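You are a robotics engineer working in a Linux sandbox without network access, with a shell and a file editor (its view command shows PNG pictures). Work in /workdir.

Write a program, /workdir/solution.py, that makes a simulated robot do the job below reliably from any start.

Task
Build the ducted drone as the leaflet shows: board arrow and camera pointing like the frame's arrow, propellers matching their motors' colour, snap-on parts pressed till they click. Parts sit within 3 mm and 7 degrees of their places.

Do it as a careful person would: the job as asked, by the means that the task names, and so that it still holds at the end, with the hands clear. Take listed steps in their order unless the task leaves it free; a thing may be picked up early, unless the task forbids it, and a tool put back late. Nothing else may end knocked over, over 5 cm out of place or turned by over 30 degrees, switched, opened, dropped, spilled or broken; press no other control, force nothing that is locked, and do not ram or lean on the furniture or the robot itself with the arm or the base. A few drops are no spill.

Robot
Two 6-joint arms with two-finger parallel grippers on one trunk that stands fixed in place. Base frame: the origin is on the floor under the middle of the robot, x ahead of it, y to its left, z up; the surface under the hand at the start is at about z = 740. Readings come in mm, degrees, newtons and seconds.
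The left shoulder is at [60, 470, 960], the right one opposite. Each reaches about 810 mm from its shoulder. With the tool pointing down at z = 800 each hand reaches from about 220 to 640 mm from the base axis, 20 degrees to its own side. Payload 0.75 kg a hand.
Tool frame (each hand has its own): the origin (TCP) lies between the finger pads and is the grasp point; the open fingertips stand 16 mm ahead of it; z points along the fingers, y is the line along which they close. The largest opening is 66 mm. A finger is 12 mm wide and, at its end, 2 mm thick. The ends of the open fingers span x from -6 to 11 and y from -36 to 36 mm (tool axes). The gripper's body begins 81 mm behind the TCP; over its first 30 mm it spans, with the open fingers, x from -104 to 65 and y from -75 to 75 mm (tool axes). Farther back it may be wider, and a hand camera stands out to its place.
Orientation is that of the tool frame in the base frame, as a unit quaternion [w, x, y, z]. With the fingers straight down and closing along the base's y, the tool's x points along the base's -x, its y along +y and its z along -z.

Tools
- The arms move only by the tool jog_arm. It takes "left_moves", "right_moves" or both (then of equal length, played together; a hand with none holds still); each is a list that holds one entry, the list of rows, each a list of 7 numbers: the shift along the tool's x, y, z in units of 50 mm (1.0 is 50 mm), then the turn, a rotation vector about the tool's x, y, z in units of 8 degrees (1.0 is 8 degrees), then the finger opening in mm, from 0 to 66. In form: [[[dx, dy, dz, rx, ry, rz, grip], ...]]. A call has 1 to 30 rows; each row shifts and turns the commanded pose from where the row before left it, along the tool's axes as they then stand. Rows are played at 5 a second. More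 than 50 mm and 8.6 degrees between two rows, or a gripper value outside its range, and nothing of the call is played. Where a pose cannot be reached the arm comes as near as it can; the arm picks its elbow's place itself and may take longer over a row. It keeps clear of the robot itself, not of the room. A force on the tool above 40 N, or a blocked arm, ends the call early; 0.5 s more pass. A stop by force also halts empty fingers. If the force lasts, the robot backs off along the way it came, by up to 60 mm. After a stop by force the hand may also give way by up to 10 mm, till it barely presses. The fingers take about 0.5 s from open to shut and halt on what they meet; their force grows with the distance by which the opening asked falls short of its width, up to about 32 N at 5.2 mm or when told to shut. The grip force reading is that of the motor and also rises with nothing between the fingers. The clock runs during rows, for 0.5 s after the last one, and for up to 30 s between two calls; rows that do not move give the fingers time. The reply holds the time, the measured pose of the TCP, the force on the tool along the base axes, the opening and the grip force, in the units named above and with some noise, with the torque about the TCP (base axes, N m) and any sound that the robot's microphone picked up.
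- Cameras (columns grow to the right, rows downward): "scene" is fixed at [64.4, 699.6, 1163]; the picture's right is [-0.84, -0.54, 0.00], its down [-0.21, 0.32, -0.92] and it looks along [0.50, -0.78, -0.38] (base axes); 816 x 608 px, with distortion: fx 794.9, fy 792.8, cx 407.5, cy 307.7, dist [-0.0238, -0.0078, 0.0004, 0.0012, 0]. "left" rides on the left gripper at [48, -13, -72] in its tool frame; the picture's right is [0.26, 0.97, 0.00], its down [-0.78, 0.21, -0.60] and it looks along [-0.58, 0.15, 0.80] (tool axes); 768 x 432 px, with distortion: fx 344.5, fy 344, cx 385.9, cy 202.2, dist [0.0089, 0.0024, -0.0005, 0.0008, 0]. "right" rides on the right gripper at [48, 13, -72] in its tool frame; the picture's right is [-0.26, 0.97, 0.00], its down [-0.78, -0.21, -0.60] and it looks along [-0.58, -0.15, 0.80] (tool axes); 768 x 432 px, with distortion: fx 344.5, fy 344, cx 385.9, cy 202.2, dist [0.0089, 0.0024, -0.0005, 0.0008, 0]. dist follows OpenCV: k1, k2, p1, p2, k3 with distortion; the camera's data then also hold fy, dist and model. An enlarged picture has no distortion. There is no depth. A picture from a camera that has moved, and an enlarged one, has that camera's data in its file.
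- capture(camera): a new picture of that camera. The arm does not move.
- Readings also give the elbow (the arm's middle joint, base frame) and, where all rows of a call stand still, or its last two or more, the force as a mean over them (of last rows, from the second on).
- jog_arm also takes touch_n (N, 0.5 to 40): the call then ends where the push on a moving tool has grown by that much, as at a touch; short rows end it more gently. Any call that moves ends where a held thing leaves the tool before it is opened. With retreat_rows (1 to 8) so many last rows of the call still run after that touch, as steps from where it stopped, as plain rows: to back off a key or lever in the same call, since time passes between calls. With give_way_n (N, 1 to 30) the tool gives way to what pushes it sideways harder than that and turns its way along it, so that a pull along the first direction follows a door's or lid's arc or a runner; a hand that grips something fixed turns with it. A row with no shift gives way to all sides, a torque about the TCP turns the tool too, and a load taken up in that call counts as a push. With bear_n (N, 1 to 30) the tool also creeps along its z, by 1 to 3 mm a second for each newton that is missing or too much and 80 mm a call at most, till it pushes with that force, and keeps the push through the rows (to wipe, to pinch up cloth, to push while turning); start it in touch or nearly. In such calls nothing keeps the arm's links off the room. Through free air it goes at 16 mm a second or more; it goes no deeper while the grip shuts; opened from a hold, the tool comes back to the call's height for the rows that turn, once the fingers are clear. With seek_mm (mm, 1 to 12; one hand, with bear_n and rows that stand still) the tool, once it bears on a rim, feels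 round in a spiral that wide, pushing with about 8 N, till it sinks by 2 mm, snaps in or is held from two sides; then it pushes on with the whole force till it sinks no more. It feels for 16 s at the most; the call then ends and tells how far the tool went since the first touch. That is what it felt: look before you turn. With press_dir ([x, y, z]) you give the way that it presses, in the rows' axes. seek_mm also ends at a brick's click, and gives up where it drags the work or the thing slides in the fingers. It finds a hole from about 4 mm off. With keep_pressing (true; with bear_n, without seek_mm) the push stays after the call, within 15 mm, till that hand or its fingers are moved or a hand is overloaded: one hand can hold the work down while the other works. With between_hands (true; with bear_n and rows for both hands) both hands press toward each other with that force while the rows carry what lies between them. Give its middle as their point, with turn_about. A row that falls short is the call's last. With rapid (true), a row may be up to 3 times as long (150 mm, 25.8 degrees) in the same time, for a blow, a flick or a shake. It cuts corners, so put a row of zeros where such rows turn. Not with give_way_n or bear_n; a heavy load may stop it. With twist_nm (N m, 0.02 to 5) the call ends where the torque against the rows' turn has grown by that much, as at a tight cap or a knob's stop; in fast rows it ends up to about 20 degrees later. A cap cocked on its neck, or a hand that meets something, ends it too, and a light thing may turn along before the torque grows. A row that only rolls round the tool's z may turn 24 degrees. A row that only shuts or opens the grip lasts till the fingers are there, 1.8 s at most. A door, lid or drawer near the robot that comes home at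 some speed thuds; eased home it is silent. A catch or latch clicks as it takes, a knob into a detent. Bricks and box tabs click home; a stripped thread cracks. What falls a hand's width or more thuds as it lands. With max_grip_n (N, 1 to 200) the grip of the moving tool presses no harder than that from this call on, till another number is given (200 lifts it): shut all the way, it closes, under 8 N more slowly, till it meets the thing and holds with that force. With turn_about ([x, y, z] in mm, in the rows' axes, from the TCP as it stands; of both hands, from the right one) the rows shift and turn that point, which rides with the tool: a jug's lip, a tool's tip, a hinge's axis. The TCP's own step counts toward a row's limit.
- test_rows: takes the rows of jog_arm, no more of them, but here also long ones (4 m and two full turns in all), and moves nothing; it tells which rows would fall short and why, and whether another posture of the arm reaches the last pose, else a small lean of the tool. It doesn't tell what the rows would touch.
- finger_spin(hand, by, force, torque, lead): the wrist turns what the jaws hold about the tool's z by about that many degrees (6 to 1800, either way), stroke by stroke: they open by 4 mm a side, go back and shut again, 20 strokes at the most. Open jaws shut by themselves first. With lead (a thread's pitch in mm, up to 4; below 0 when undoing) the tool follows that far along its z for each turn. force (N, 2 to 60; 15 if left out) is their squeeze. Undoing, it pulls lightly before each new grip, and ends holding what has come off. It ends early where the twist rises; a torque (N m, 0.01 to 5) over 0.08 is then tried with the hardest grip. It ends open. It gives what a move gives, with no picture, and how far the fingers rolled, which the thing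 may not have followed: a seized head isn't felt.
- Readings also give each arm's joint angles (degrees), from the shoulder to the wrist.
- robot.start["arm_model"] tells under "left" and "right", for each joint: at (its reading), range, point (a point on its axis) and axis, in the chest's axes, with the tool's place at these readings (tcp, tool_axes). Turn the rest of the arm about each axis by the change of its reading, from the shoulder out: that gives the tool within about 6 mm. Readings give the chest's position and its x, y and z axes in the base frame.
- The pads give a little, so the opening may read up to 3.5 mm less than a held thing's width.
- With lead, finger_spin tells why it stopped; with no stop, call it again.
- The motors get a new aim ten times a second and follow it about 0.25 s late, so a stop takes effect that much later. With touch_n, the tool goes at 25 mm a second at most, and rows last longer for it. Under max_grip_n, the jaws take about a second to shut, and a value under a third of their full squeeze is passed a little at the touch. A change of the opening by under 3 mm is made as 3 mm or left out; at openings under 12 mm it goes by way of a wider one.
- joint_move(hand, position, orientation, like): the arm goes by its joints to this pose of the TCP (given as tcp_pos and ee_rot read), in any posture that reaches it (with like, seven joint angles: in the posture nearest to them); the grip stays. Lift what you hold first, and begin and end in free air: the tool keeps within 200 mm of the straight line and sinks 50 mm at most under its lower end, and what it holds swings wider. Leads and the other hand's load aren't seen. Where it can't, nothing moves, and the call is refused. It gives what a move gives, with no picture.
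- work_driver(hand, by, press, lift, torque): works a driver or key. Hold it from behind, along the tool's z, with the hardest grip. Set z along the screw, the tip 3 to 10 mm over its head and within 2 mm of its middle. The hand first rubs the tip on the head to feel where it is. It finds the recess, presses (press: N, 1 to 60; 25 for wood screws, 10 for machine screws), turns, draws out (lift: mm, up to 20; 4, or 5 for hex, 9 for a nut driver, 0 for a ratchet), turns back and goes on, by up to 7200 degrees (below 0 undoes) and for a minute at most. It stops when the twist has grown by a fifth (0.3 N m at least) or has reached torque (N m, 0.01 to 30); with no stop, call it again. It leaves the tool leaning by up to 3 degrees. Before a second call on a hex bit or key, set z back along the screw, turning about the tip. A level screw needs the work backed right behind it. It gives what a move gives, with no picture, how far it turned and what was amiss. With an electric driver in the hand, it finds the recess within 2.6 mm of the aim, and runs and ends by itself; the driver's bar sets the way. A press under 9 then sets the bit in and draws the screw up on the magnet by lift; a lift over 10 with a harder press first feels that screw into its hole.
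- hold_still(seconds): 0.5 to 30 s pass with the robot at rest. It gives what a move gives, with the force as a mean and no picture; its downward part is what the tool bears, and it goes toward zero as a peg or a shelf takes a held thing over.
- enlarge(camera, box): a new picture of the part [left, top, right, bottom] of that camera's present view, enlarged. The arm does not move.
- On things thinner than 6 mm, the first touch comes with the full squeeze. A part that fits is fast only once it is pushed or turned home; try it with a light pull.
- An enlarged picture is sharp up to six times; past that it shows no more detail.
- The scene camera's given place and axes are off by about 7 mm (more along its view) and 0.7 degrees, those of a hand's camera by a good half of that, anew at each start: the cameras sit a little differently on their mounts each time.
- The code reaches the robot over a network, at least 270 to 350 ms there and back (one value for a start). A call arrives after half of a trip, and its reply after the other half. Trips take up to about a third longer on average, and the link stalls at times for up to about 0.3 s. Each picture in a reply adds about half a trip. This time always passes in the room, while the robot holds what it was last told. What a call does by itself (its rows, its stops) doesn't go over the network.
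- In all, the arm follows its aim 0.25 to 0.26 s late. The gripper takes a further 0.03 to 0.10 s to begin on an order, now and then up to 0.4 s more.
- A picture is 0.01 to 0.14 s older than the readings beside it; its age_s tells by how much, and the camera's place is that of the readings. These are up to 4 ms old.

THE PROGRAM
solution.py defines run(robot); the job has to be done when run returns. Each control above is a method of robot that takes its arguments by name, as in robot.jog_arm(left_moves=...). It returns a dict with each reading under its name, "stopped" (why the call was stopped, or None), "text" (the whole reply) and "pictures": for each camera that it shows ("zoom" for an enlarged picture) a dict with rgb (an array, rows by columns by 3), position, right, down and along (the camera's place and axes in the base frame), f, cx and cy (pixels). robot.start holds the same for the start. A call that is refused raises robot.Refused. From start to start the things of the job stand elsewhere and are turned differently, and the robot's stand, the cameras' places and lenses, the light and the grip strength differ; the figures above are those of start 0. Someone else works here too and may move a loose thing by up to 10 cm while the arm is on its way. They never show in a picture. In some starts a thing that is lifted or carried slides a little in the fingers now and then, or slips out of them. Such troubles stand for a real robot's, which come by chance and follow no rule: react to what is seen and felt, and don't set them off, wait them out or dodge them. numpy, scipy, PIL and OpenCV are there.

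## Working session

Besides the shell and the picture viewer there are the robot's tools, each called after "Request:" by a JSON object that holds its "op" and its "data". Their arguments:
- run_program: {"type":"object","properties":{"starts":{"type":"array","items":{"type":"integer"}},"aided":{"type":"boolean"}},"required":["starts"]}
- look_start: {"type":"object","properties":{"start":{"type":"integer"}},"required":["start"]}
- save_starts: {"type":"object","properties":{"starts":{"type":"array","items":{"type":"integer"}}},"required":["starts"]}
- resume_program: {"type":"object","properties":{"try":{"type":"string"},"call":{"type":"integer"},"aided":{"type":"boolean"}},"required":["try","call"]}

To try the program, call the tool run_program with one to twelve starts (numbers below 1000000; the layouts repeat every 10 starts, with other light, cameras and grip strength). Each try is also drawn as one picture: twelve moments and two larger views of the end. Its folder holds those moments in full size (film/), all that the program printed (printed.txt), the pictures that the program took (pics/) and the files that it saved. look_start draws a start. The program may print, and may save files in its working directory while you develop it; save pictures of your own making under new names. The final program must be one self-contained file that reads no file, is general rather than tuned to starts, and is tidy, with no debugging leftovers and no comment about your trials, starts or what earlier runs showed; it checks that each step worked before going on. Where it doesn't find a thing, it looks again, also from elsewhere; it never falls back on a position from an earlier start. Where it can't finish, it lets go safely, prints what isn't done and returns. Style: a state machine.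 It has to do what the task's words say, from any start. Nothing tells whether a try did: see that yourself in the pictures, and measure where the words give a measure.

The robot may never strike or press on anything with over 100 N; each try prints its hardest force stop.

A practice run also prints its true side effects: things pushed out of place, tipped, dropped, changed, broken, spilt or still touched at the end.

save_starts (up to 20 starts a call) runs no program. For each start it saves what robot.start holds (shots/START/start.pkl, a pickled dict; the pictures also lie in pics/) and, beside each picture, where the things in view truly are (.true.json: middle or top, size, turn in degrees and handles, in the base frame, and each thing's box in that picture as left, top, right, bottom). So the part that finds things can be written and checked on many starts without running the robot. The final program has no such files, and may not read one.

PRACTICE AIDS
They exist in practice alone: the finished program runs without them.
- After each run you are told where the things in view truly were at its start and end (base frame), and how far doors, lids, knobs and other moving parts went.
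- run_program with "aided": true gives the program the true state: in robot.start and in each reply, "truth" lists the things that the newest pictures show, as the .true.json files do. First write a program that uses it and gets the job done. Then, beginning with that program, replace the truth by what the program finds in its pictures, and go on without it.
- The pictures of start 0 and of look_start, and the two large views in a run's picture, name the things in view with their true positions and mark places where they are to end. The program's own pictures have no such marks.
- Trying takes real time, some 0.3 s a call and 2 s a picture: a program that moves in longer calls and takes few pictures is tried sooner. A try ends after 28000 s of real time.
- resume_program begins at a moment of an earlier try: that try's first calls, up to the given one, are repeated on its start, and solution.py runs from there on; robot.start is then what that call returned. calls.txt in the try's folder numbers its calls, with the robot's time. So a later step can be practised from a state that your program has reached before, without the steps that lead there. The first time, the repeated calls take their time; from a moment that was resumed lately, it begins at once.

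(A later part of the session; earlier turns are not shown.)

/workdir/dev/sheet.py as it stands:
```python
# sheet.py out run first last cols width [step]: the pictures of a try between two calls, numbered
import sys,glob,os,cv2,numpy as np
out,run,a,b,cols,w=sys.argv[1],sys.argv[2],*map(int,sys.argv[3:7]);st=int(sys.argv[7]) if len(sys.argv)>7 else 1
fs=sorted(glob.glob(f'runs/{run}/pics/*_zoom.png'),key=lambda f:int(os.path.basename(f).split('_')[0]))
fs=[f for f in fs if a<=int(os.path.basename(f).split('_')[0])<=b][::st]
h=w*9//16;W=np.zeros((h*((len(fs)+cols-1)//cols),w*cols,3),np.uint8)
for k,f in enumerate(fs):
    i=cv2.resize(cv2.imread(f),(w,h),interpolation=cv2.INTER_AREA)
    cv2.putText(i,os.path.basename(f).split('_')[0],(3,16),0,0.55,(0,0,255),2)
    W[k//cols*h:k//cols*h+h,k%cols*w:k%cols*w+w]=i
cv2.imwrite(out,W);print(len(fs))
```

View /tmp/a.png

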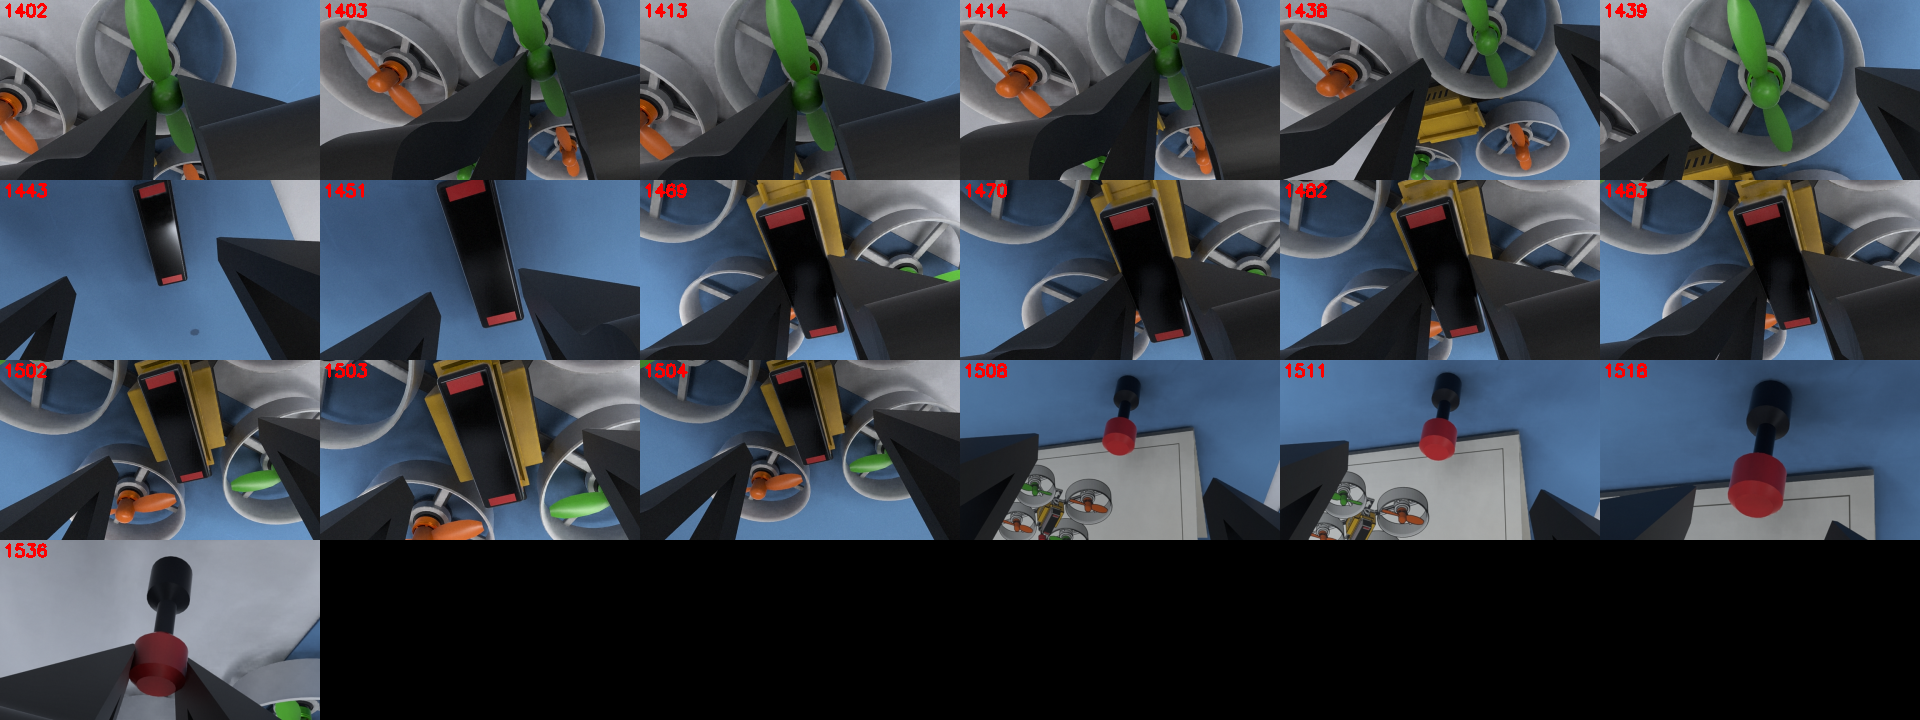

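```bash
cd /workdir && cat src/j_plan.py; cat dev/x_log.py; cat dev/x_res.py
```

```text
# ---------------------------------------------------------------- room, grips and places

ROBOT_FRONT = 205.0  # the robot's own stand ends here
CLUTTER = 22.0  # the gripper's bulk stays this far above the table, whatever may lie there
APPROACH = 42.0  # a grip is looked at, and approached, from this far back along the fingers
DRONE_RADIUS = 125.0
ROOMY = 5.0  # fingers that pass other things by so much pass them with ease
FIRM = 18.0  # an upward force of so many newtons is more than the joints' friction
STEEPEST = 53 * DEG  # the tool leans no farther


class Trouble(Exception):
    """A step did not go as planned."""


def checked(stop):
    if stop:
        raise Trouble(f"the arm was stopped: {stop}")


class Relief:
    """The heights of some things above the table in top view, widened by a margin."""

    def __init__(self, clouds, margin=4.0):
        self.heights = np.full(EXTENT, -50, np.float32)
        for cloud in clouds:
            np.maximum.at(self.heights, self.cells(cloud), cloud[:, 2] - TABLE)
        width = 2 * round(margin / CELL) + 1
        self.heights = cv2.dilate(self.heights, cv2.getStructuringElement(cv2.MORPH_ELLIPSE, (width, width)))

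    @staticmethod
    def cells(points):
        index = np.clip(((points[:, :2] - CORNER) / CELL).round().astype(int), 0, np.array(EXTENT) - 1)
        return index[:, 0], index[:, 1]

    def clearance(self, points, floor=-50.0):
        return float((points[:, 2] - TABLE - np.maximum(self.heights[self.cells(points)], floor)).min())


def clouds(parts):
    return [carry(part.pose(), part.kind.cloud) for part in parts]


class Way:
    """The way down to a goal for a pose that rides on a tool (the probe).

    A joint that has to turn back first loses several mm to friction. So down to the entry height the way slants,
    which keeps every joint sliding in one direction, and the steering only hurries them or holds them back.
    """

    def __init__(self, hand, goal, probe, up=UP, entry=0.0):
        self.hand, self.goal, self.probe, self.up, self.entry = hand, goal, probe, up, entry
        self.sides = turn(UP * hand.bearing(goal[:3, 3])).T[:2]
        outward = self.sides[0] @ up < -0.07 or hand.distance(goal[:3, 3]) > 560
        self.sides *= np.where([outward, self.sides[1] @ up < 0], -1, 1)[:, None]
        self.slant = np.maximum(np.array([0.25 if outward else 0.2, 0.1]) - self.sides @ up, 0) @ self.sides

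    def at(self, far):
        return shifted(self.goal, far * self.up + max(far - self.entry, 0) * self.slant)

    def tool(self, far):
        return self.at(far) @ inverse(self.probe)

    def standing(self):
        """How far up the way the probe is, and the level shift that would put it on the way."""
        here = (self.hand.pose() @ self.probe)[:3, 3]
        far = (here[2] - self.goal[2, 3]) / self.up[2]
        return far, self.at(far)[:3, 3] - here

    def line_up(self, far):
        """Come afresh, from farther up, to a point of the way."""
        hand = self.hand
        command = nudged(hand.command @ self.probe, gap(self.at(far), hand.pose() @ self.probe)) @ inverse(self.probe)
        behind = shifted(command, 18 * UP + np.array([7, 3.5]) @ self.sides)
        checked(hand.play(hand.route(hand.command, behind, 15) + [behind] + hand.route(behind, command, 5), 2))

    def glide(self, height, guided=-np.inf):
        """Go down in even steps to a height, or until something is met. Below the guided height, the parts steer.

        Gives how far up the way the probe has stayed, and how far beside it.
        """
        trail = []
        while True:
            far, aside = self.standing()
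            trail.append(far)
            met = self.hand.force[2] > FIRM or (len(trail) > 4 and trail[-4] - far < 1)
            if met or far < height + 0.7 or len(trail) > 50:
                return far, norm(aside)
            step = (self.at(far - min(2, far - height + 0.3)) - self.at(far))[:3, 3] + 0.5 * aside * (far > guided)
            step -= np.maximum(self.sides @ step - 0.08, 0) @ self.sides
            checked(self.hand.play([shifted(self.hand.command, step)], 1))


def grasping(hand, place, grip):
    """The way of the fingers to a grip of a part that lies at a place."""
    return Way(hand, place, inverse(grip.tool), -(place @ grip.tool)[:3, 2])


class Room:
    """Answers whether a hand can work on one part among the others."""

    def __init__(self, bench, part):
        group, _ = bench.group(part)
        self.part, self.floor = part, max(CLUTTER, part.kind.top + part.kind.feet) if part.standing else 2.0
        self.own = carry(inverse(part.pose()), np.concatenate(clouds(group)))
        others = clouds(other for other in bench.parts if other not in group)
        self.relief, self.points = Relief(others), np.concatenate([np.zeros((0, 3)), *others])
        self.squeeze = bench.squeeze

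    def slack(self, hand, tool, grip, margin=1.0):
        """By how many mm the fingers pass the other parts on their way to this pose; below 0 if they do not."""
        way = Way(hand, tool, np.eye(4), -tool[:3, 2])
        if not all(hand.reaches(T, margin) for T in (tool, way.at(APPROACH), shifted(tool, 60 * UP))):
            return -np.inf
        bulk = np.concatenate([carry(way.at(far), GRIPPER_CLOUD) for far in (0, APPROACH)])
        knuckles = carry(tool, spread_apart(KNUCKLE_CLOUDS, grip.opening))
        if (bulk[:, 0].min() < ROBOT_FRONT + 5 * margin or self.relief.clearance(bulk, self.floor) < 3 + 3 * margin
                or self.relief.clearance(knuckles, 0) < 2 * margin
                or carry(tool, spread_apart(FINGER_CLOUDS, grip.opening))[:, 2].min() < TABLE + margin):
            return -np.inf
        near = self.points[norm(self.points - tool[:3, 3]) < 90]
        stages = [(0, grip.width), (0, (grip.width + grip.opening) / 2)]
        stages += [(far, grip.opening) for far in (0, 10, 22, 36)]
        return self.squeeze + min(finger_gap(carry(inverse(way.at(far)), near), opening) for far, opening in stages)

    def allows(self, hand, tool, grip, margin=1.0):
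        return self.slack(hand, tool, grip, margin) > 1.2 * margin - 0.3

    def suits(self, grip):
        """Whether the fingers get round the part itself and shut on nothing but the place meant."""
        before = carry(inverse(grip.tool), self.own)
        return (finger_gap(carry(grip.held, self.own), grip.width + 2) > 0
                and all(finger_gap(before + far * UP, grip.opening) > 0.7 for far in (0, 8, 16)))

    def cost(self, hand, place, grip):
        """How awkward a grip is: to take, to stand the part up with, and for having failed before."""
        tool = place @ grip.tool
        if tool_lean(tool) > STEEPEST or not hand.reaches(tool, 1):
            return np.inf
        later = max(tool_lean(inverse(grip.held)) - self.part.kind.steady * (lean_of(place) > 5 * DEG), 0)
        failures = sum(norm(gap(grip.tool, other.tool) * np.repeat([1, 25], 3)) < 12
                       for other in self.part.failed_grips)
        return (grip.cost + (tool_lean(tool) ** 2 + later ** 2) / (21 * DEG) ** 2 + 3 * failures
                + (hand.attitude(tool)[0] / (100 * DEG)) ** 2)

    def grips(self, hand, place, choice=None, least=0.9):
        """The grips of a choice that are open to a hand if the part lies at a place, the best first."""
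        choice = choice or self.part.kind.grips
        queue = [(self.cost(hand, place, grip), number, False) for number, grip in enumerate(choice)]
        heapq.heapify(queue)
        while queue and queue[0][0] < np.inf:
            cost, number, measured = heapq.heappop(queue)
            grip = choice[number]
            if measured:
                yield grip
            elif self.suits(grip):
                slack = self.slack(hand, place @ grip.tool, grip)
                if slack > least:
                    heapq.heappush(queue, (cost + 1.5 * max(ROOMY - slack, 0), number, True))


def free_spots(parts, radius, keep_out=()):
    """Points of the table in front of the robot where a disc touches none of the parts and no (middle, radius)."""
    x, y = np.mgrid[290:561:10, -520:101:10].reshape(2, -1)
    spots = np.c_[x, y].astype(float)
    for middle, size in [(part.place(), part.kind.radius) for part in parts] + list(keep_out):
        spots = spots[norm(spots - middle[:2]) > size + radius]
    return spots
# ---- development logging (not part of the final program)
import pickle, time, traceback, sys, os
np.set_printoptions(precision=2, suppress=True, linewidth=200)
_U=np.array([1,1,1,DEG,DEG,DEG]); _LOG=dict(n=0,calls=0,items=[],truth={},fits=[],moves=[])
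DROPS=globals().get('DROPS',{})
_Fit=Fit
class Fit(_Fit):
    def __init__(s,view,members,guess,covariance,others,up,*a,**k):
        _Fit.__init__(s,view,members,guess,covariance,others,up,*a,**k);s.guess=guess;s.args=(members,covariance,others,up);_LOG['fits'].append(s)
def _draw(view,fit,label):
    im=np.clip(view.rgb,0,255).astype(np.uint8)[...,::-1].copy()
    if fit is not None and hasattr(fit,'outline'):
        for p,h in zip(fit.outline.pixels,fit.hits): cv2.circle(im,(int(p[0]*8),int(p[1]*8)),6,(0,255,0) if h>.35 else (255,0,255),-1,cv2.LINE_AA,3)
    cv2.putText(im,label,(4,18),0,.6,(0,255,255),2,cv2.LINE_AA);return im
_NAMES={id(k.shape):k.name for k in KINDS}
for _s in (-1,1): _NAMES[id(FINGERS[_s])]=('finger',_s);_NAMES[id(KNUCKLES[_s])]=('knuckle',_s)
_track=Bench.track
def _t(s,hand,view,part,span=0.0,*a,**k):
    _LOG['fits']=[];ok=_track(s,hand,view,part,span,*a,**k);fs=_LOG['fits'];_LOG['n']+=1;n=_LOG['n']
    f=max(fs,key=lambda f:f.quality,default=None);where='hand' if part.holder is hand else 'table' if part.holder is None else 'on'
    lab=f"{n} c{_LOG['calls']} {hand.side[0]} {part.kind.name} {where} {'ok' if ok else 'FAIL'} "+'/'.join(f'{g.quality:.2f}' for g in fs)
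    if f is not None:
        st=gap(f.pose,f.guess);R=hand.camera()[:3,:3];C=R@f.covariance[:3,:3]@R.T
        print(f"  [{lab}] n={f.count} span={span} step",R@st[:3],R@st[3:]/DEG,'sd',np.sqrt(np.diag(C)),f"m={st@np.linalg.solve(f.args[1],st):.0f}",*(('held',gap(part.local(),_JOB.errand.grip.held)/_U) if where=='hand' else ()))
        _LOG['items'].append(dict(n=n,call=view.call,gains=hand.gains,kind=part.kind.name,where=where,ok=ok,pose=f.pose,guess=f.guess,cov=f.args[1],up=f.args[3],q=f.quality,count=f.count,side=hand.side,
            members=[(_NAMES.get(id(a)),T) for a,T in f.args[0]],others=[(_NAMES.get(id(a)),T) for a,T in f.args[2]]))
    else: print(f"  [{lab}]")
    cv2.imwrite(f'v{n:03d}.jpg',_draw(view,f,lab),[cv2.IMWRITE_JPEG_QUALITY,88]);return ok
Bench.track=_t
_pic=Hand.picture
def _p(s,*a,**k):
    v=_pic(s,*a,**k);v.call=_LOG['calls'];return v
Hand.picture=_p
_scan=scan
_cal=Hand.calibrate
def _c(s):
    _LOG['fits']=[];r=_cal(s);fs=_LOG['fits'];n=len(fs)//4
    print('  CAL',s.side,r,sorted({f'{b.quality:.1f}/{a.quality:.1f}/{a.pose[2,3]:.0f}' for a,b in zip(fs[2:3*n:3],fs[3*n:])})[::-1][:4],s.belief[s,'mount']/_U);return r
Hand.calibrate=_c
def _near(part,T):
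    c=carry(T,part.kind.middle);key=part.kind.name.split()[-1]
    ts=[t for t in _LOG['truth'].values() if key in t['name'] and (key=='duct' or 'duct' not in t['name'].split())]
    t=min(ts,key=lambda t:norm(c-t['centre']),default=None)
    return f"at {c.round()} lean {lean_of(T)/DEG:.0f}"+(f" | truth {t['centre']} tilt {t['tilt']}" if t else '')
_try=Bench.try_pose
def _tp(s,hand,view,part,*a):
    _LOG['fits']=[];r=_try(s,hand,view,part,*a);_LOG.setdefault('trials',[]).append((r[0],r[1],_LOG['fits'][-1],view));return r
Bench.try_pose=_tp
def _report(name):
    g=getattr(Bench,name)
    def f(s,hand,part,x):
        _LOG['trials']=[];t0=time.process_time();_save(_JOB,f"state_{_LOG['calls']}_{name}.pkl");pickle.dump(x,open(f"arg_{_LOG['calls']}_{name}.pkl",'wb'));r=g(s,hand,part,x)
        for view in dict.fromkeys(t[3] for t in _LOG['trials']):
            ts=sorted([t for t in _LOG['trials'] if t[3] is view],key=lambda t:-t[0]);_LOG['n']+=1;q,T,fit,_=ts[0]
            lab=f"{_LOG['n']} c{view.call} {name} {part.kind.name} "+' '.join(f'{t[0]:.2f}/{lean_of(t[1])/DEG:.0f}' for t in ts[:5])
            print(f"  HUNT [{lab}]",_near(part,T),f'cpu {time.process_time()-t0:.0f}');cv2.imwrite(f"v{_LOG['n']:03d}.jpg",_draw(view,fit,lab),[cv2.IMWRITE_JPEG_QUALITY,88])
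        if name=='confirm': print('  areas',_LOG.get('areas'))
        if name=='confirm': print('  HUNT ->',_near(part,part.pose()) if part in s.parts else 'rejected')
        return r
    setattr(Bench,name,f)
_report('suspect');_report('confirm')
_mp=Bench.mispainted
def _m(s,hand,view,part,poses):
    r=_mp(s,hand,view,part,poses);_LOG['areas']=[f'{a:.2f}/{lean_of(T)/DEG:.0f}' for a,T in zip((r-r.min())/500,poses)];return r
Bench.mispainted=_m
_or=Bench.orient
def _o(s,hand,part):
    _or(s,hand,part);print('   votes',part.kind.name,_LOG['areas'],part.oriented)
Bench.orient=_o
_take=Seat.take
def _tk(s,part,frame):
    if s.part is None: print('   seated',part.kind.name,s.clicked,np.array(s.miss(inverse(frame.pose())@part.pose())))
    _take(s,part,frame)
Seat.take=_tk
_ex=Bench.examine
def _e(s,*a):
    _LOG['ex']=True;r=_ex(s,*a);_LOG['ex']=False;return r
Bench.examine=_e
_glide=Way.glide
def _g(w,height,**k):
    c=_LOG['calls'];tr=[];st=w.standing
    def s2():
        far,a=st();b=turn(-w.hand.bearing(w.goal[:3,3])*UP)@a;tr.append(f"{far:.1f}({b[0]:.1f},{b[1]:.1f})");return far,a
    w.standing=s2;r=_glide(w,height,**k)
    print(f"   glide to {height:.1f} c{c}:",' '.join(tr),'ang',gap(w.goal,w.hand.pose()@w.probe)[3:]/DEG);return r
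Way.glide=_g
_bear=Arm.bear
def _b(s,force,probe):
    a=s.read;r=_bear(s,force,probe);Rm=turn(-UP*s.bearing(a[:3,3]))
    print(f"   bear c{_LOG['calls']} moved",Rm@gap(s.read,a)[:3],'F',Rm@np.array(s.reply.get(s.side+'_mean force') or s.reply[s.side+'_force']),s.width,s.sounds);return r
Arm.bear=_b
def _reg():
    R={k:v for k,v in globals().items() if isinstance(v,type) and v.__module__==Job.__module__}
    for k in KINDS:
        R[k.name]=k
        for i,g in enumerate(k.grips): R[f'{k.name}/{i}']=g
    return R
def _save(job,path):
    ids={id(v):k for k,v in _reg().items()}
    class P(pickle.Pickler):
        def persistent_id(s,o): return 'robot' if isinstance(o,_R) else 'array' if isinstance(o,np.ndarray) and o.size>200000 else ids.get(id(o))
    P(open(path,'wb')).dump(job)
def _load(path,robot):
    R=dict(_reg(),robot=robot,array=None)
    class U(pickle.Unpickler):
        def persistent_load(s,k): return R[k]
        def find_class(s,m,n): return getattr(robot,'Refused',Trouble) if n.endswith('Refused') else globals()[n] if n in globals() and not m.startswith(('numpy','scipy')) else pickle.Unpickler.find_class(s,m,n)
    return U(open(path,'rb')).load()
class _R:
    def __init__(s,r): s.r=r;s.start=r.start;s.Refused=r.Refused
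    def __getattr__(s,n):
        def f(**k):
            key=next((a for a in k if a.endswith('_moves')),None);left=_LOG.get('drop')
            if key and left is not None and _LOG['state'] in('carry','align','put_away') and k[key][0][0][6]==0:
                rows=k[key][0];_LOG['drop']-=sum(norm(r[:3])*50 for r in rows)
                if _LOG['drop']<0:
                    i=int(np.searchsorted(np.cumsum([norm(r[:3])*50 for r in rows]),left));w=min(_JOB.active.width+9,66);_LOG['drop']=None
                    up=_JOB.active.read[2,:3]*_RNG.uniform(*globals().get('LIFT',(0,0)))/150;tw=_RNG.normal(0,globals().get('TWIST',0),2)/24
                    rows=rows[:i]+[[*up.tolist(),*tw.clip(-.7,.7).tolist(),0,0]]*3+[r[:6]+[w] for r in (rows[i:i+2]+[[0]*7]*3)[:4]]
                    s.r.jog_arm(**{key:[rows[-30:]]});o=dict(s.r.jog_arm(**{key:[[[0]*7]*3]}));_LOG['calls']+=2;o['stopped']='INJECTED: the held thing left the tool'
                    print(f"  !c{_LOG['calls']} drop",_JOB.errand.part.kind.name,_JOB.errand.part.place().round());return o
            o=getattr(s.r,n)(**k);_LOG['calls']+=1
            if o.get('truth'): _LOG['truth']={(t['name'],tuple(t['centre'])):t for t in o['truth']}
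            if n!='enlarge':
                ex=[l for l in o['text'].split('\n') if l.strip() and not l.strip().startswith(('t:','left_','right_','chest','stops so far','right joints','left joints'))]
                if ex or o['stopped']: print(f"  !c{_LOG['calls']}",o['stopped'],ex)
                _LOG['moves'].append((_LOG['calls'],n,k,{a:b for a,b in o.items() if a not in('pictures','truth','text')}))
            return o
        return f
def _wrap(name):
    g=getattr(Job,name)
    def f(s):
        e=s.errand;x='';_LOG['state']=name
        if time.process_time()>globals().get('CPU',700) or _LOG['calls']>globals().get('CALLS',2600): raise RuntimeError('Error: dev limit')
        if name=='grasp':
            _LOG['drop']=None
            if _RNG.random()<DROPS.get(e.part.kind.name.split()[-1],0) and _LOG.setdefault('drops',[]).count(e.part.kind.name.split()[-1])<(3 if e.part.kind.count>1 else 2):
                goal=(s.frame.pose()@e.seat.place if e.seat else e.spot)[:3,3];d=norm((goal-e.part.place())[:2])
                _LOG['drop']=_RNG.uniform(25,d+150+110*bool(e.seat));_LOG['drops'].append(e.part.kind.name.split()[-1])
        if name=='approach':
            t=e.part.pose()@e.grip.tool;r,l=e.hand.attitude(t)
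            x=f"{e.hand.side} {e.part.kind.name} at {e.part.place()[:2]} roll {r/DEG:.0f} lean {norm(l)/DEG:.0f} cost {e.grip.cost:.1f} q {(e.hand.solve(t)/DEG).round()} -> {'seat' if e.seat else (e.spot[:2,3],round(lean_of(e.spot)/DEG))}"+(f" TUMBLED {lean_of(e.part.pose())/DEG:.0f} w {e.grip.width} slack {Room(s.bench,e.part).slack(e.hand,t,e.grip):.1f}" if not e.part.standing else '')
        if name=='choose' and not _LOG.get('shown'):
            _LOG['shown']=1;print([(p.kind.name[:6],*p.place()[:2].round().tolist(),round(yaw_of(p.pose())/DEG+90)) for p in s.bench.parts])
        if name in('choose','align','press','check','inspect','recover'): _save(s,f"state_{_LOG['calls']}.pkl")
        print(f"{name.upper()} c{_LOG['calls']} t={s.right.reply['t']} cpu={time.process_time():.0f} {x}");return g(s)
    f.__name__=name;setattr(Job,name,f)
for _n in 'calibrate survey choose approach grasp carry set_down align press check finish recover inspect confirm orient review withdraw put_away give_up abandon'.split():
    if hasattr(Job,_n): _wrap(_n)
def run(robot):
    global _JOB,_RNG
    _RNG=np.random.default_rng(int(abs(robot.start.get('right_tcp_pos',[0])[0]*10+[*robot.start['pictures'].values(),dict(position=[0])][0]['position'][0]*100)))
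    so=sys.stdout;sys.stdout=open('log.txt','w',buffering=1)
    try:
        if 'RESUME' in globals():
            _JOB=_load(RESUME[0],_R(robot));_LOG['calls']=int(RESUME[0].split('_')[-1][:-4]);_JOB.run(getattr(_JOB,RESUME[1]))
        else: _JOB=Job(_R(robot));_JOB.run()
    except Exception: traceback.print_exc(file=sys.stdout)
    for h in (_JOB.left,_JOB.right): print(h.side,_JOB.bench.belief[h,'joints']/DEG)
    sys.stdout.close();sys.stdout=so
    pickle.dump(dict(items=_LOG['items'],moves=_LOG['moves']),open('log.pkl','wb'))
    L=open('log.txt').read().split('\n');print('\n'.join(l[:160] for l in L if 'Setback' in l and 'INJ' not in l or 'is built' in l or 'No grip' in l or 'Not found' in l or 'Error' in l or 'Refused' in l or 'ot done' in l)[-700:])
RESUME=('/workdir/runs/022_start23/state_1222.pkl','recover')
```

```bash
cd /workdir && python3 dev/sheet.py /tmp/a.png 037_start206 1530 1700 4 480; cat runs/037_start206/printed.txt; ls runs/037_start206/pics/ | sort -n | tail -4
```

```text
15
Setback: the fingers did not get down round the canopy
Setback: the fingers did not get down round the canopy
Setback: the fingers did not get down round the green propeller
Setback: the frame is not where it was
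Not done: antenna
1602_zoom.json
1602_zoom.png
1618_zoom.json
1618_zoom.png
```

View /tmp/a.png

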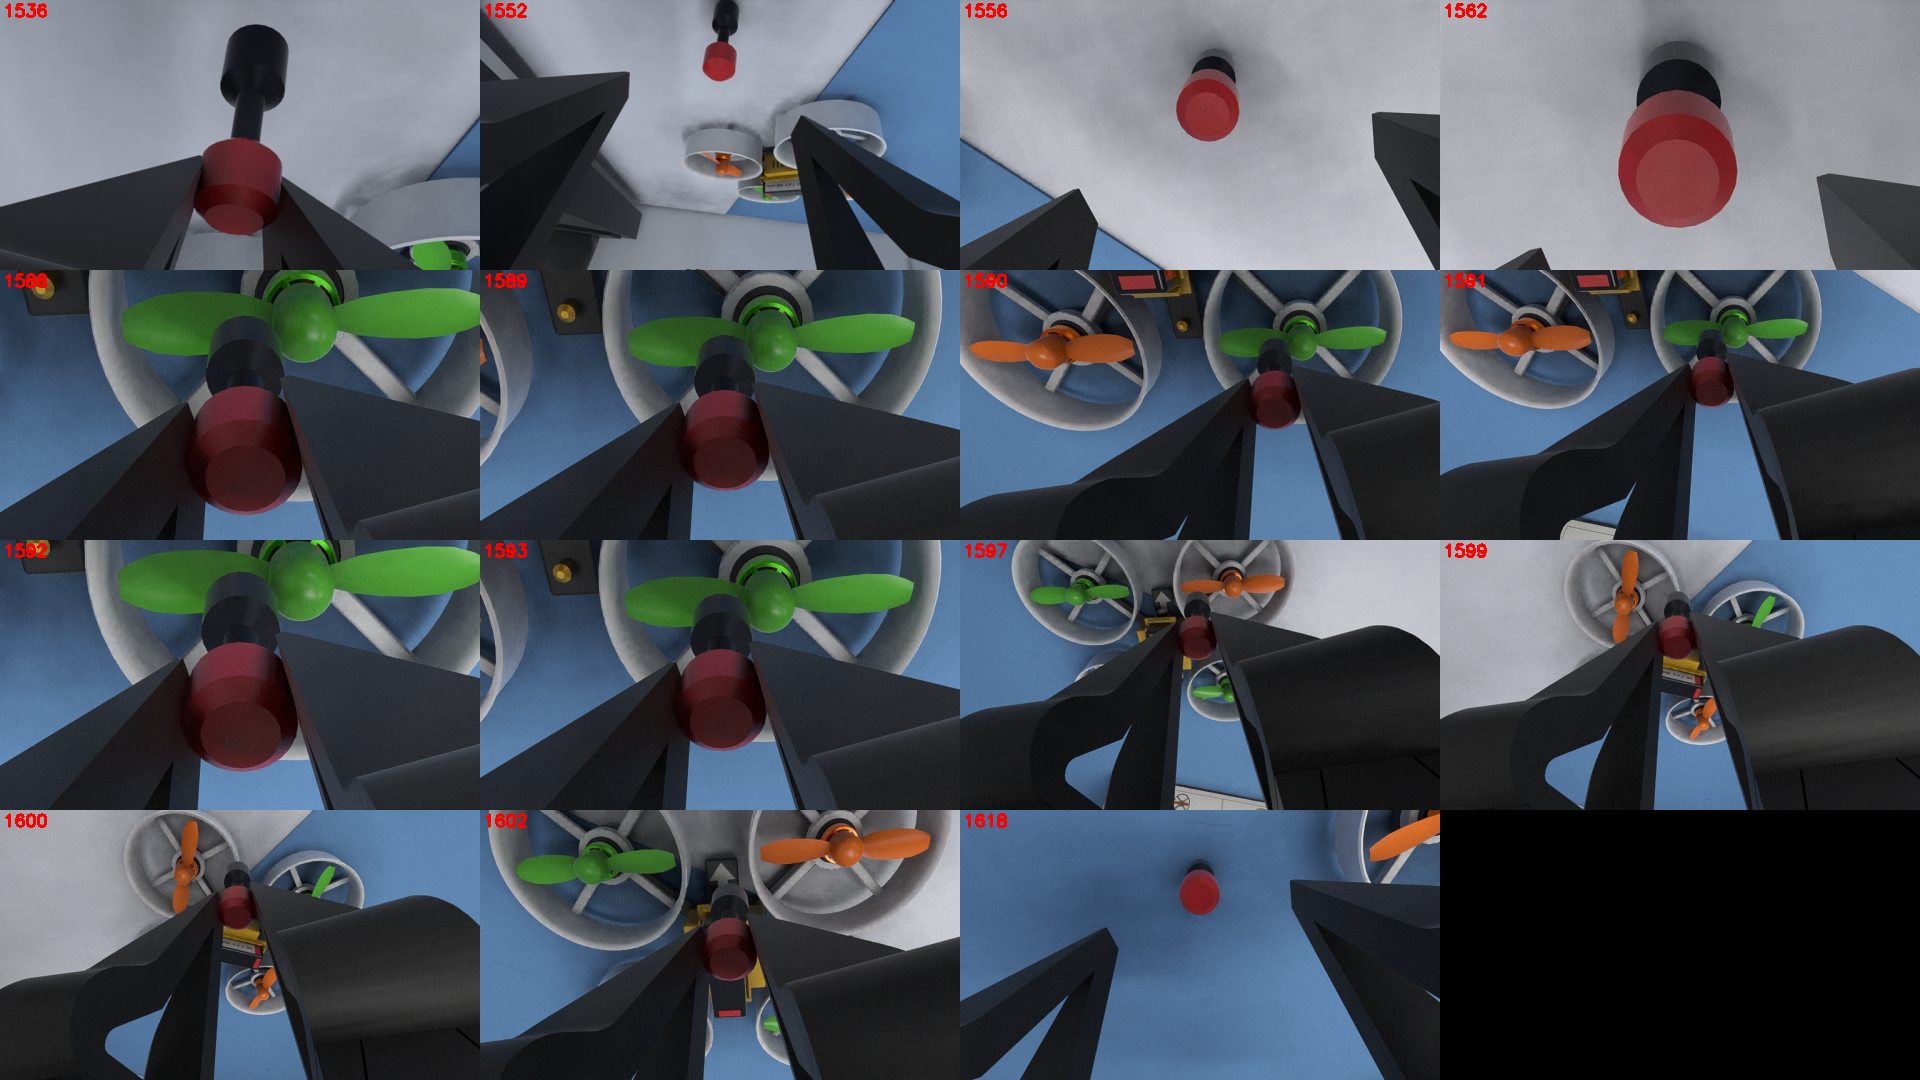

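```bash
cd /workdir && cat src/i_bench.py; sed -n 278,292p src/k_job.py
```

```text
# ---------------------------------------------------------------- finding and following the parts

CORNER, EXTENT, CELL = np.array([150.0, -650.0]), (360, 560), 2.0  # the top view of the bench, x by y


def cell_places(height):
    x, y = np.meshgrid(*(CORNER[k] + CELL * np.arange(EXTENT[k]) for k in (0, 1)), indexing="ij")
    return np.stack([x, y, np.full(EXTENT, TABLE + height)], -1)


def paint_misfits(view, hidden):
    """For each paint and pixel, how unlikely the one is at the other."""
    colour = tint(view.rgb)
    colour[..., 2] -= np.median(colour[~hidden, 2])
    misfits = []
    for red, blue, red_spread, blue_spread, wall, top, _ in TINTS:
        spreads = np.float32([red_spread + 0.02, blue_spread + 0.02, 0.35])
        misfit = (((colour - np.float32([red, blue, wall + top / 2])) / spreads) ** 2).sum(-1)
        misfits.append(misfit + np.log(spreads.prod()))
    return np.array(misfits)


def ring_response(brightness, clear, radius):
    """How much of a circle round each cell is lined by edges."""
    dx, dy = (cv2.Sobel(brightness, cv2.CV_32F, *order) / 8 * clear for order in ((0, 1), (1, 0)))
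    strength = dx ** 2 + dy ** 2 + 0.015 ** 2
    half = int(radius / CELL) + 4
    x, y = np.mgrid[-half:half + 1, -half:half + 1] * CELL
    ring = np.exp(-((np.hypot(x, y) - radius) / 3) ** 2)
    ring, angle = ring / ring.sum(), 2 * np.arctan2(y, x)
    return (cv2.filter2D((dx ** 2 - dy ** 2) / strength, -1, ring * np.cos(angle))
            + cv2.filter2D(2 * dx * dy / strength, -1, ring * np.sin(angle)))


def hints(view, camera, paints, hidden, part):
    """Points of the camera's frame where the picture hints at a part, the likeliest first."""
    kind = part.kind
    points = carry(inverse(camera), cell_places(kind.paint_height))
    pixels = view.project(points)
    clear = view.contains(pixels) & (points[..., 2] > 60) & (sample(np.float32(hidden), pixels) == 0)
    responses = []
    if kind is DUCT:
        inner = cv2.erode(np.float32(clear), np.ones((3, 3)))
        responses.append(ring_response(sample(tint(view.rgb)[..., 2], pixels), inner, kind.radius - 1) - 0.2)
    if kind is not DUCT or part.fallen:
        painted = sample(np.float32(paints == PAINTS.index(kind.paint)), pixels) * clear
        responses.append(cv2.GaussianBlur(painted, (0, 0), kind.radius * 0.42 / CELL) - (0.04 if part.fallen else 0.14))
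    found = []
    for response in responses:
        peaks = (response >= cv2.dilate(response, np.ones((13, 13)))) & (response > 0) & (norm(points) < 520)
        found += list(points[peaks][np.argsort(-response[peaks])[:kind.count + 5]])
    if not part.fallen or part.last_place is None:
        return found
    origin = carry(inverse(camera), part.last_place)
    if kind.radius > 40 and origin[2] > 60 and view.contains(view.project(origin), 60):
        found = [origin] + [point for point in found if norm(point - origin) > 20]
    return sorted(found, key=lambda point: norm(point - origin))


def distinct(kind, fits):
    """Some fits, given as (quality, pose), with the best first and without those that are much like a better one."""
    kept = []
    for quality, T in sorted(fits, key=lambda fit: -fit[0]):
        if quality > 0 and not any(kind.alike(T, other) for _, other in kept):
            kept.append((quality, T))
    return kept


def picture_noise(view, T, size):
    """What a fitted pose errs by however sharp the fit is, most of all in the distance that its size tells."""
    along = np.r_[T[:3, 3] * (0.003 + 0.6 * T[2, 3] / (view.f * size)), 0, 0, 0]
    return spread(0.06, 0.15) + np.outer(along, along)


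class Bench:
    """The hands, the parts that they have found, and those that they have yet to find."""

    def __init__(self, robot):
        self.belief, self.parts = Belief(), []
        self.lost = [Part(kind, self.belief) for kind in KINDS for _ in range(kind.count)]
        self.left, self.right = (Hand(robot, side, self.belief) for side in ("left", "right"))
        self.squeeze = 0  # by so many mm the fingers may push other parts aside, where there is no other way
        self.hunts = 0  # so many shapes have been tried in all attitudes, which is slow

    def lose(self, part, fallen=False):
        if part in self.parts:
            T = part.pose()
            part.last_place = np.r_[T[:2, 3], TABLE + part.kind.paint_height]
            part.oriented, part.fallen = not part.kind.lookalikes, fallen
            part.stand(T)
            self.parts.remove(part)
            self.lost.append(part)

    def find(self, part):
        self.lost.remove(part)
        self.parts.append(part)

    def held_by(self, holder):
        return [part for part in self.parts if part.holder is holder]

    def load(self, hand):
        return [member for part in self.held_by(hand) for member in self.group(part)[0]]

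    def group(self, part, without=None):
        """A part with what it holds, and their shapes in its axes."""
        riders = [other for other in self.held_by(part) if other is not without]
        return [part] + riders, [(part.kind.shape, np.eye(4))] + [(other.kind.shape, other.local()) for other in riders]

    def bodies(self, hand, point, reach, without=()):
        """The known parts within reach of a point, in the frame of a hand's camera."""
        world = inverse(hand.camera())
        return [(part.kind.shape, world @ part.pose()) for part in self.parts
                if part not in without and norm(part.place() - point) < reach]

    def scenery(self, hand, subjects):
        """All that may hide the subjects from a hand's camera."""
        return hand.fingers_in_view() + self.bodies(hand, subjects[0].place(), 200, subjects)

    def track(self, hand, view, part, span=0.0, turns=(np.zeros(3),), without=None, least=SEEN):
        """Fit a part and what it holds to a picture and learn from that. True if it was seen.

        With a span, it is also looked for that many mm round its place, in these turns about its holder's axes.
        """
        def in_camera():
            return inverse(hand.camera()) @ part.pose()

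        group, members = self.group(part, without)
        others, up, anchor = self.scenery(hand, group), hand.camera()[2, :3], part.anchor
        anchors, guesses = [nudged(anchor, np.r_[0, 0, 0, swing]) for swing in turns], []
        for part.anchor in anchors:
            guesses.append(in_camera())
        depth = guesses[0][2, 3]
        starts = [(0, 0, guesses[0])] + (scan(view, members, guesses, others, up, span)[:3] if span else [])
        best, quality = None, least
        for _, number, start in starts if depth > 40 else []:
            part.anchor = anchors[number]
            guess, slope, before = self.belief.predict(in_camera)
            before = before + picture_noise(view, guess, part.kind.size)
            fit = Fit(view, members, guess, before, others, up, (int(np.clip(3 * view.f / depth, 8, 24)), 7, 4), start)
            fit = fit.improved() if span and quality < SURE else fit
            step = gap(fit.pose, guess)
            if fit.quality > quality and fit.count >= 40 and step @ np.linalg.solve(before, step) < 40:
                anchor, quality, best = part.anchor, fit.quality, (slope, step, before, fit.covariance)
        part.anchor = anchor
        if best:
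            self.belief.absorb(*best)
            if part.holder is None and not part.standing:
                self.settle(part)
        return best is not None

    def beneath(self, part):
        """The relief of the other parts that a part may rest on."""
        free = self.load(self.left) + self.load(self.right) + self.group(part)[0]
        return Relief(clouds(other for other in self.parts if other not in free), 6)

    def covered(self, part):
        """Whether a tumbled part lies over a part."""
        tumbled = [other for other in self.held_by(None) if not other.standing and other is not part]
        return Relief(clouds(tumbled)).clearance(carry(part.pose(), part.kind.cloud)) < 0

    def settle(self, part):
        """A tumbled part does not reach into the table, and touches it unless it lies on another."""
        cloud = carry(part.pose(), part.kind.cloud)
        lowest, height = pose(part.kind.cloud[cloud[:, 2].argmin()]), TABLE + part.kind.feet
        if cloud[:, 2].min() < height or self.beneath(part).clearance(cloud) > 4:
            self.belief.pin_height(lambda: part.pose() @ lowest, height, 0.4)

    def uncertainty(self, hand, part):
        """By about how many mm a part may be off from where a hand expects it."""
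        _, _, covariance = self.belief.predict(lambda: inverse(hand.camera()) @ part.pose())
        return np.sqrt(np.linalg.eigvalsh(covariance[:3, :3])[-1])

    def observe(self, hand, part, without=None, wide=False):
        """Take a picture of a part and track it; where that fails, allow for its having been pushed or slid."""
        points = part.kind.shape.points
        if not wide and self.track(hand, hand.picture(carry(part.pose(), points)), part, without=without, least=SURE):
            return True
        angles = np.array([0, -10, 10, -20, 20, -30, 30, -40, 40]) * DEG
        if part.holder is hand:
            span, turns = 8, np.r_[np.outer(angles, SIDEWAYS), np.outer(angles[1:], part.local()[:3, 2])]
        else:
            span, turns = min(16 + 2 * self.uncertainty(hand, part), 45), np.outer(angles, UP)
        part.doubt(span / 2, 8)
        return self.track(hand, hand.picture(carry(part.pose(), points), border=span + 4), part, span, turns, without)

    def mispainted(self, hand, view, part, poses):
        """For some poses of a part: how many square mm of a picture do not show the paints that they then should."""
        pixels = np.mgrid[0:view.width:3, 0:view.height:3].reshape(2, -1).T
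        misfits = paint_misfits(view, np.zeros(view.rgb.shape[:2], bool))[:, pixels[:, 1], pixels[:, 0]]
        misfits = np.minimum(misfits - misfits.min(0), 8) / 8
        world, (group, members) = inverse(hand.camera()), self.group(part)
        others = hand.fingers_in_view() + self.bodies(hand, poses[0][:3, 3], 200, group)
        paints = [cast(view, [(shape, world @ T @ M) for shape, M in members] + others, pixels)[2] for T in poses]
        return np.take_along_axis(misfits, np.array(paints), 0).sum(1) * (3 * (world @ poses[0])[2, 3] / view.f) ** 2

    def orient(self, hand, part):
        """Of the turns in which a part has much the same outline, take the one whose paints are clearly seen."""
        view = hand.picture(carry(part.pose(), part.kind.shape.points))
        turns = [level(0, 0, 0, angle * DEG) for angle in (0, *part.kind.lookalikes)]
        areas = self.mispainted(hand, view, part, [part.pose() @ swing for swing in turns])
        best, second = np.argsort(areas)[:2]
        if best:
            part.anchor = part.anchor @ turns[best]
            part.doubt(2, 4)
        part.oriented = areas[second] - areas[best] > 12

    def unexplained(self, hand, view):
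        """The paints of a picture apart from those of the known parts, and where the hand and its load hide it."""
        hidden, world = np.zeros(view.rgb.shape[:2], np.uint8), inverse(hand.camera())
        for shape, T in hand.fingers_in_view() + [(part.kind.shape, world @ part.pose()) for part in self.load(hand)]:
            hull = cv2.convexHull(np.clip(view.project(carry(T, shape.points)), -3e4, 3e4).astype(np.int32))
            cv2.fillConvexPoly(hidden, hull, 1)
        hidden = cv2.dilate(hidden, np.ones((9, 9))) > 0
        paints = np.where(hidden, GROUND, paint_misfits(view, hidden)[:PAINTS.index("gold")].argmin(0))
        rows, columns = np.mgrid[0:view.height:2, 0:view.width:2]
        known = hand.fingers_in_view() + self.bodies(hand, hand.camera()[:3, 3], 520)
        expected = cast(view, known, np.c_[columns.ravel(), rows.ravel()])[2].reshape(rows.shape)
        expected = np.where(expected == PAINTS.index("gloss"), PAINTS.index("black"), expected)
        for paint in np.unique(expected):
            mask = cv2.resize(cv2.dilate(np.uint8(expected == paint), np.ones((3, 3))), paints.shape[::-1])
            paints[(paints == paint) & (mask > 0)] = GROUND
        return paints, hidden

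    def discover(self, hand):
        """Look for the missing parts in a hand's present view. Gives a fallen one's possible poses, if any are seen."""
        for part in self.held_by(None):
            seen = carry(inverse(hand.camera()), part.place())
            if hand.lens.contains(hand.lens.project(seen), 20) and 60 < seen[2] and self.uncertainty(hand, part) > 6:
                self.observe(hand, part, wide=True)
        view = hand.picture()
        paints, hidden = self.unexplained(hand, view)
        missing = {part.kind: part for part in sorted(self.lost, key=lambda part: part.fallen)}
        points = {kind: hints(view, hand.camera(), paints, hidden, part) for kind, part in missing.items()}
        standing = [(kind, point) for kind in missing if not missing[kind].fallen for point in points[kind]]
        for kind, point in sorted(standing, key=lambda hint: norm(hint[1])):
            part = next((part for part in self.lost if part.kind is kind), None)
            if part and self.examine(hand, view, part, point):
                self.find(part)
        for kind, part in missing.items():
            suspects = self.suspect(hand, part, points[kind]) if part.fallen else None
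            if suspects:
                return part, suspects
        return None

    def taken(self, part, T):
        """Whether another part of the same kind is known to stand where a part would be at a pose."""
        return any(norm(other.place() - T[:3, 3]) < (1.2 * part.kind.radius if part.kind is DUCT else 16)
                   for other in self.parts if other.kind is part.kind)

    def examine(self, hand, view, part, point):
        """Try a standing part where a ray of the picture hints at one. True if a closer look agrees."""
        camera, kind = hand.camera(), part.kind
        part.stand(pose(on_level(camera, point, TABLE + kind.paint_height)))
        if self.taken(part, part.pose()):
            return False
        world, yaws = inverse(camera), kind.yaws(9)
        guesses = [world @ kind.standing(*part.place()[:2], yaw) for yaw in yaws]
        group, members = self.group(part)
        results = scan(view, members, guesses, self.scenery(hand, group), world[:3, 2], 6 + 0.3 * kind.radius)
        if not results or results[0][0] < 0.25:
            return False
        part.stand(pose(on_level(camera, results[0][2][:3, 3], TABLE + kind.feet)))
        if self.taken(part, part.pose()):
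            return False
        close = hand.picture(carry(part.pose(), kind.shape.points), border=14)
        return self.track(hand, close, part, 10, yaws[:, None] * UP) and not self.taken(part, part.pose())

    def suspect(self, hand, part, points):
        """The poses in which a fallen part might lie at some hints, as (quality, pose) with the best first."""
        fits = []
        for point in points[:4]:
            fits = distinct(part.kind, fits + self.poses_at(hand, part, point))
            if fits and fits[0][0] > SURE:
                break
        if not fits or fits[0][0] < 0.34:
            return []
        return [(quality, T) for quality, T in fits if quality > 0.28 and norm(T[:3, 3] - fits[0][1][:3, 3]) < 70][:6]

    def poses_at(self, hand, part, point):
        """Try a part in all attitudes where a ray hints at it, and vary the best. Gives (quality, pose), best first."""
        kind, camera = part.kind, hand.camera()
        world, (group, members) = inverse(camera), self.group(part)
        span, spot = 8 + 0.6 * kind.radius, on_level(camera, point, TABLE + 20)
        view = hand.picture(spot + (1.4 * kind.size + span) * np.r_[np.eye(3)[:2], -np.eye(3)[:2]])
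        known, random = self.bodies(hand, spot, 200, group), np.random.default_rng(0)
        self.hunts += len(members)

        def tried(poses, span, density, count):
            guesses = [world @ T for T in poses]
            results = scan(view, members, guesses, hand.fingers_in_view(), world[:3, 2], span, density, known)
            return [self.try_pose(hand, view, part, camera @ T, spread(12, 15)) for _, _, T in results[:count]]

        def placed(rotation, lift):
            mark = rotation[:, 2] * kind.paint_height
            return pose(on_level(camera, point, kind.resting(0, 0, rotation)[2, 3] + mark[2] + lift) - mark, rotation)

        def varied(T):
            step = np.r_[unit(T[:3, 3] - camera[:3, 3]) * random.normal(0, 7), random.normal(0, 9 * DEG, 3)]
            return nudged(T @ level(0, 0, 0, random.uniform(-45, 45) * DEG * (kind is DUCT)), step)

        crowded = any(norm(other.place() - spot) < other.kind.radius + kind.size + 15 for other in self.parts)
        fits = tried([placed(turn(UP * yaw), 0) for yaw in kind.yaws(6)], span, 1.4, 3)
        poses = [placed(rotation, lift) for rotation in kind.attitudes() for lift in ((6, 28) if crowded else (0,))]
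        fits += tried(poses, span, 6.5 / np.sqrt(kind.size), 24)
        for _ in range(3):
            fits = distinct(kind, fits)
            if fits and 0.15 < fits[0][0] < 0.7:
                fits += [fit for _, T in fits[:3] for fit in tried([varied(T) for _ in range(40)], 9, 1.4, 3)]
        fits += [self.try_pose(hand, view, part, T, spread(6, 6), 3) for _, T in distinct(kind, fits)[:2]]
        return distinct(kind, fits)

    def try_pose(self, hand, view, part, T, doubt, span=0.0):
        """Fit a part to a picture and learn nothing. Gives a quality, 0 where it cannot rest, and the pose."""
        camera, (group, members) = hand.camera(), self.group(part)
        guess, up = inverse(camera) @ T, camera[2, :3]
        others = hand.fingers_in_view() + self.bodies(hand, T[:3, 3], 150, group)
        start = (scan(view, members, [guess], others, up, span) if span else []) or [(0, 0, guess)]
        reach = int(np.clip(4 * view.f / max(guess[2, 3], 40), 8, 28))
        fit = Fit(view, members, guess, doubt, others, up, (reach, reach // 2 + 2, 7, 4), start[0][2])
        fit = fit.improved() if span else fit
        T = camera @ fit.pose
        cloud = carry(T, part.kind.cloud)
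        rests = cloud[:, 2].min() > TABLE - 8 and self.beneath(part).clearance(cloud, 0) < 7 + part.kind.feet
        doubled = any(part.kind.alike(T, other.pose(), 12) for other in self.parts if other.kind is part.kind)
        if not fit.quality or not rests or doubled:
            return 0.0, T
        length = fit.outline.clarity.sum() * 3 * guess[2, 3] / view.f
        in_view = view.contains(view.project(carry(fit.pose, part.kind.cloud[::20]))).mean()
        return fit.quality * length / (length + 0.6 * part.kind.size) * min(in_view / 0.7, 1), T

    def confirm(self, hand, part, suspects):
        """Look at a fallen part's possible poses from another side, and take the best if that fits here too."""
        kind = part.kind
        view = hand.picture(np.concatenate([carry(T, kind.shape.points) for _, T in suspects[:3]]), border=14)
        trials = [(first, *self.try_pose(hand, view, part, T, spread(6, 6), 12)) for first, T in suspects]
        areas = self.mispainted(hand, view, part, [T for _, _, T in trials])
        merits = [first + second for first, second, _ in trials] - np.minimum((areas - areas.min()) / 500, 0.2)
        first, second, T = trials[np.argmax(merits)]
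        if second < 0.33 or first + second < 0.76:
            return
        if lean_of(T) < 5 * DEG and abs(T[2, 3] - TABLE - kind.feet) < 3:
            part.stand(T)
        else:
            part.attach(None, T, spread(10, 6))
        if self.track(hand, view, part):
            self.find(part)


def on_level(camera, point, z):
    """Where a camera's ray through a point of its own frame meets a height."""
    ray = camera[:3, :3] @ point
    return camera[:3, 3] + ray * (z - camera[2, 3]) / min(ray[2], -1e-6)
    def survey(self):
        if not self.bench.lost:
            self.fruitless = 0
            return self.choose
        if not self.lookouts:
            self.fruitless += 1
            print("Not found:", ", ".join(part.kind.name for part in self.bench.lost))
            return self.search if self.fruitless < 2 else self.give_up
        point, distance, roll = self.lookouts.pop(0)
        for part in self.bench.lost:
            part.fallen = (part.fallen or roll != 0) and self.bench.hunts < self.HUNTS
        rolls = (roll + 30 * self.fruitless + np.array([0, 25, -25])) * DEG
        hand = self.left if point[1] > 10 else self.right
        if self.look_from(hand, point, distance, rolls):
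            self.suspicion = self.bench.discover(hand)
```

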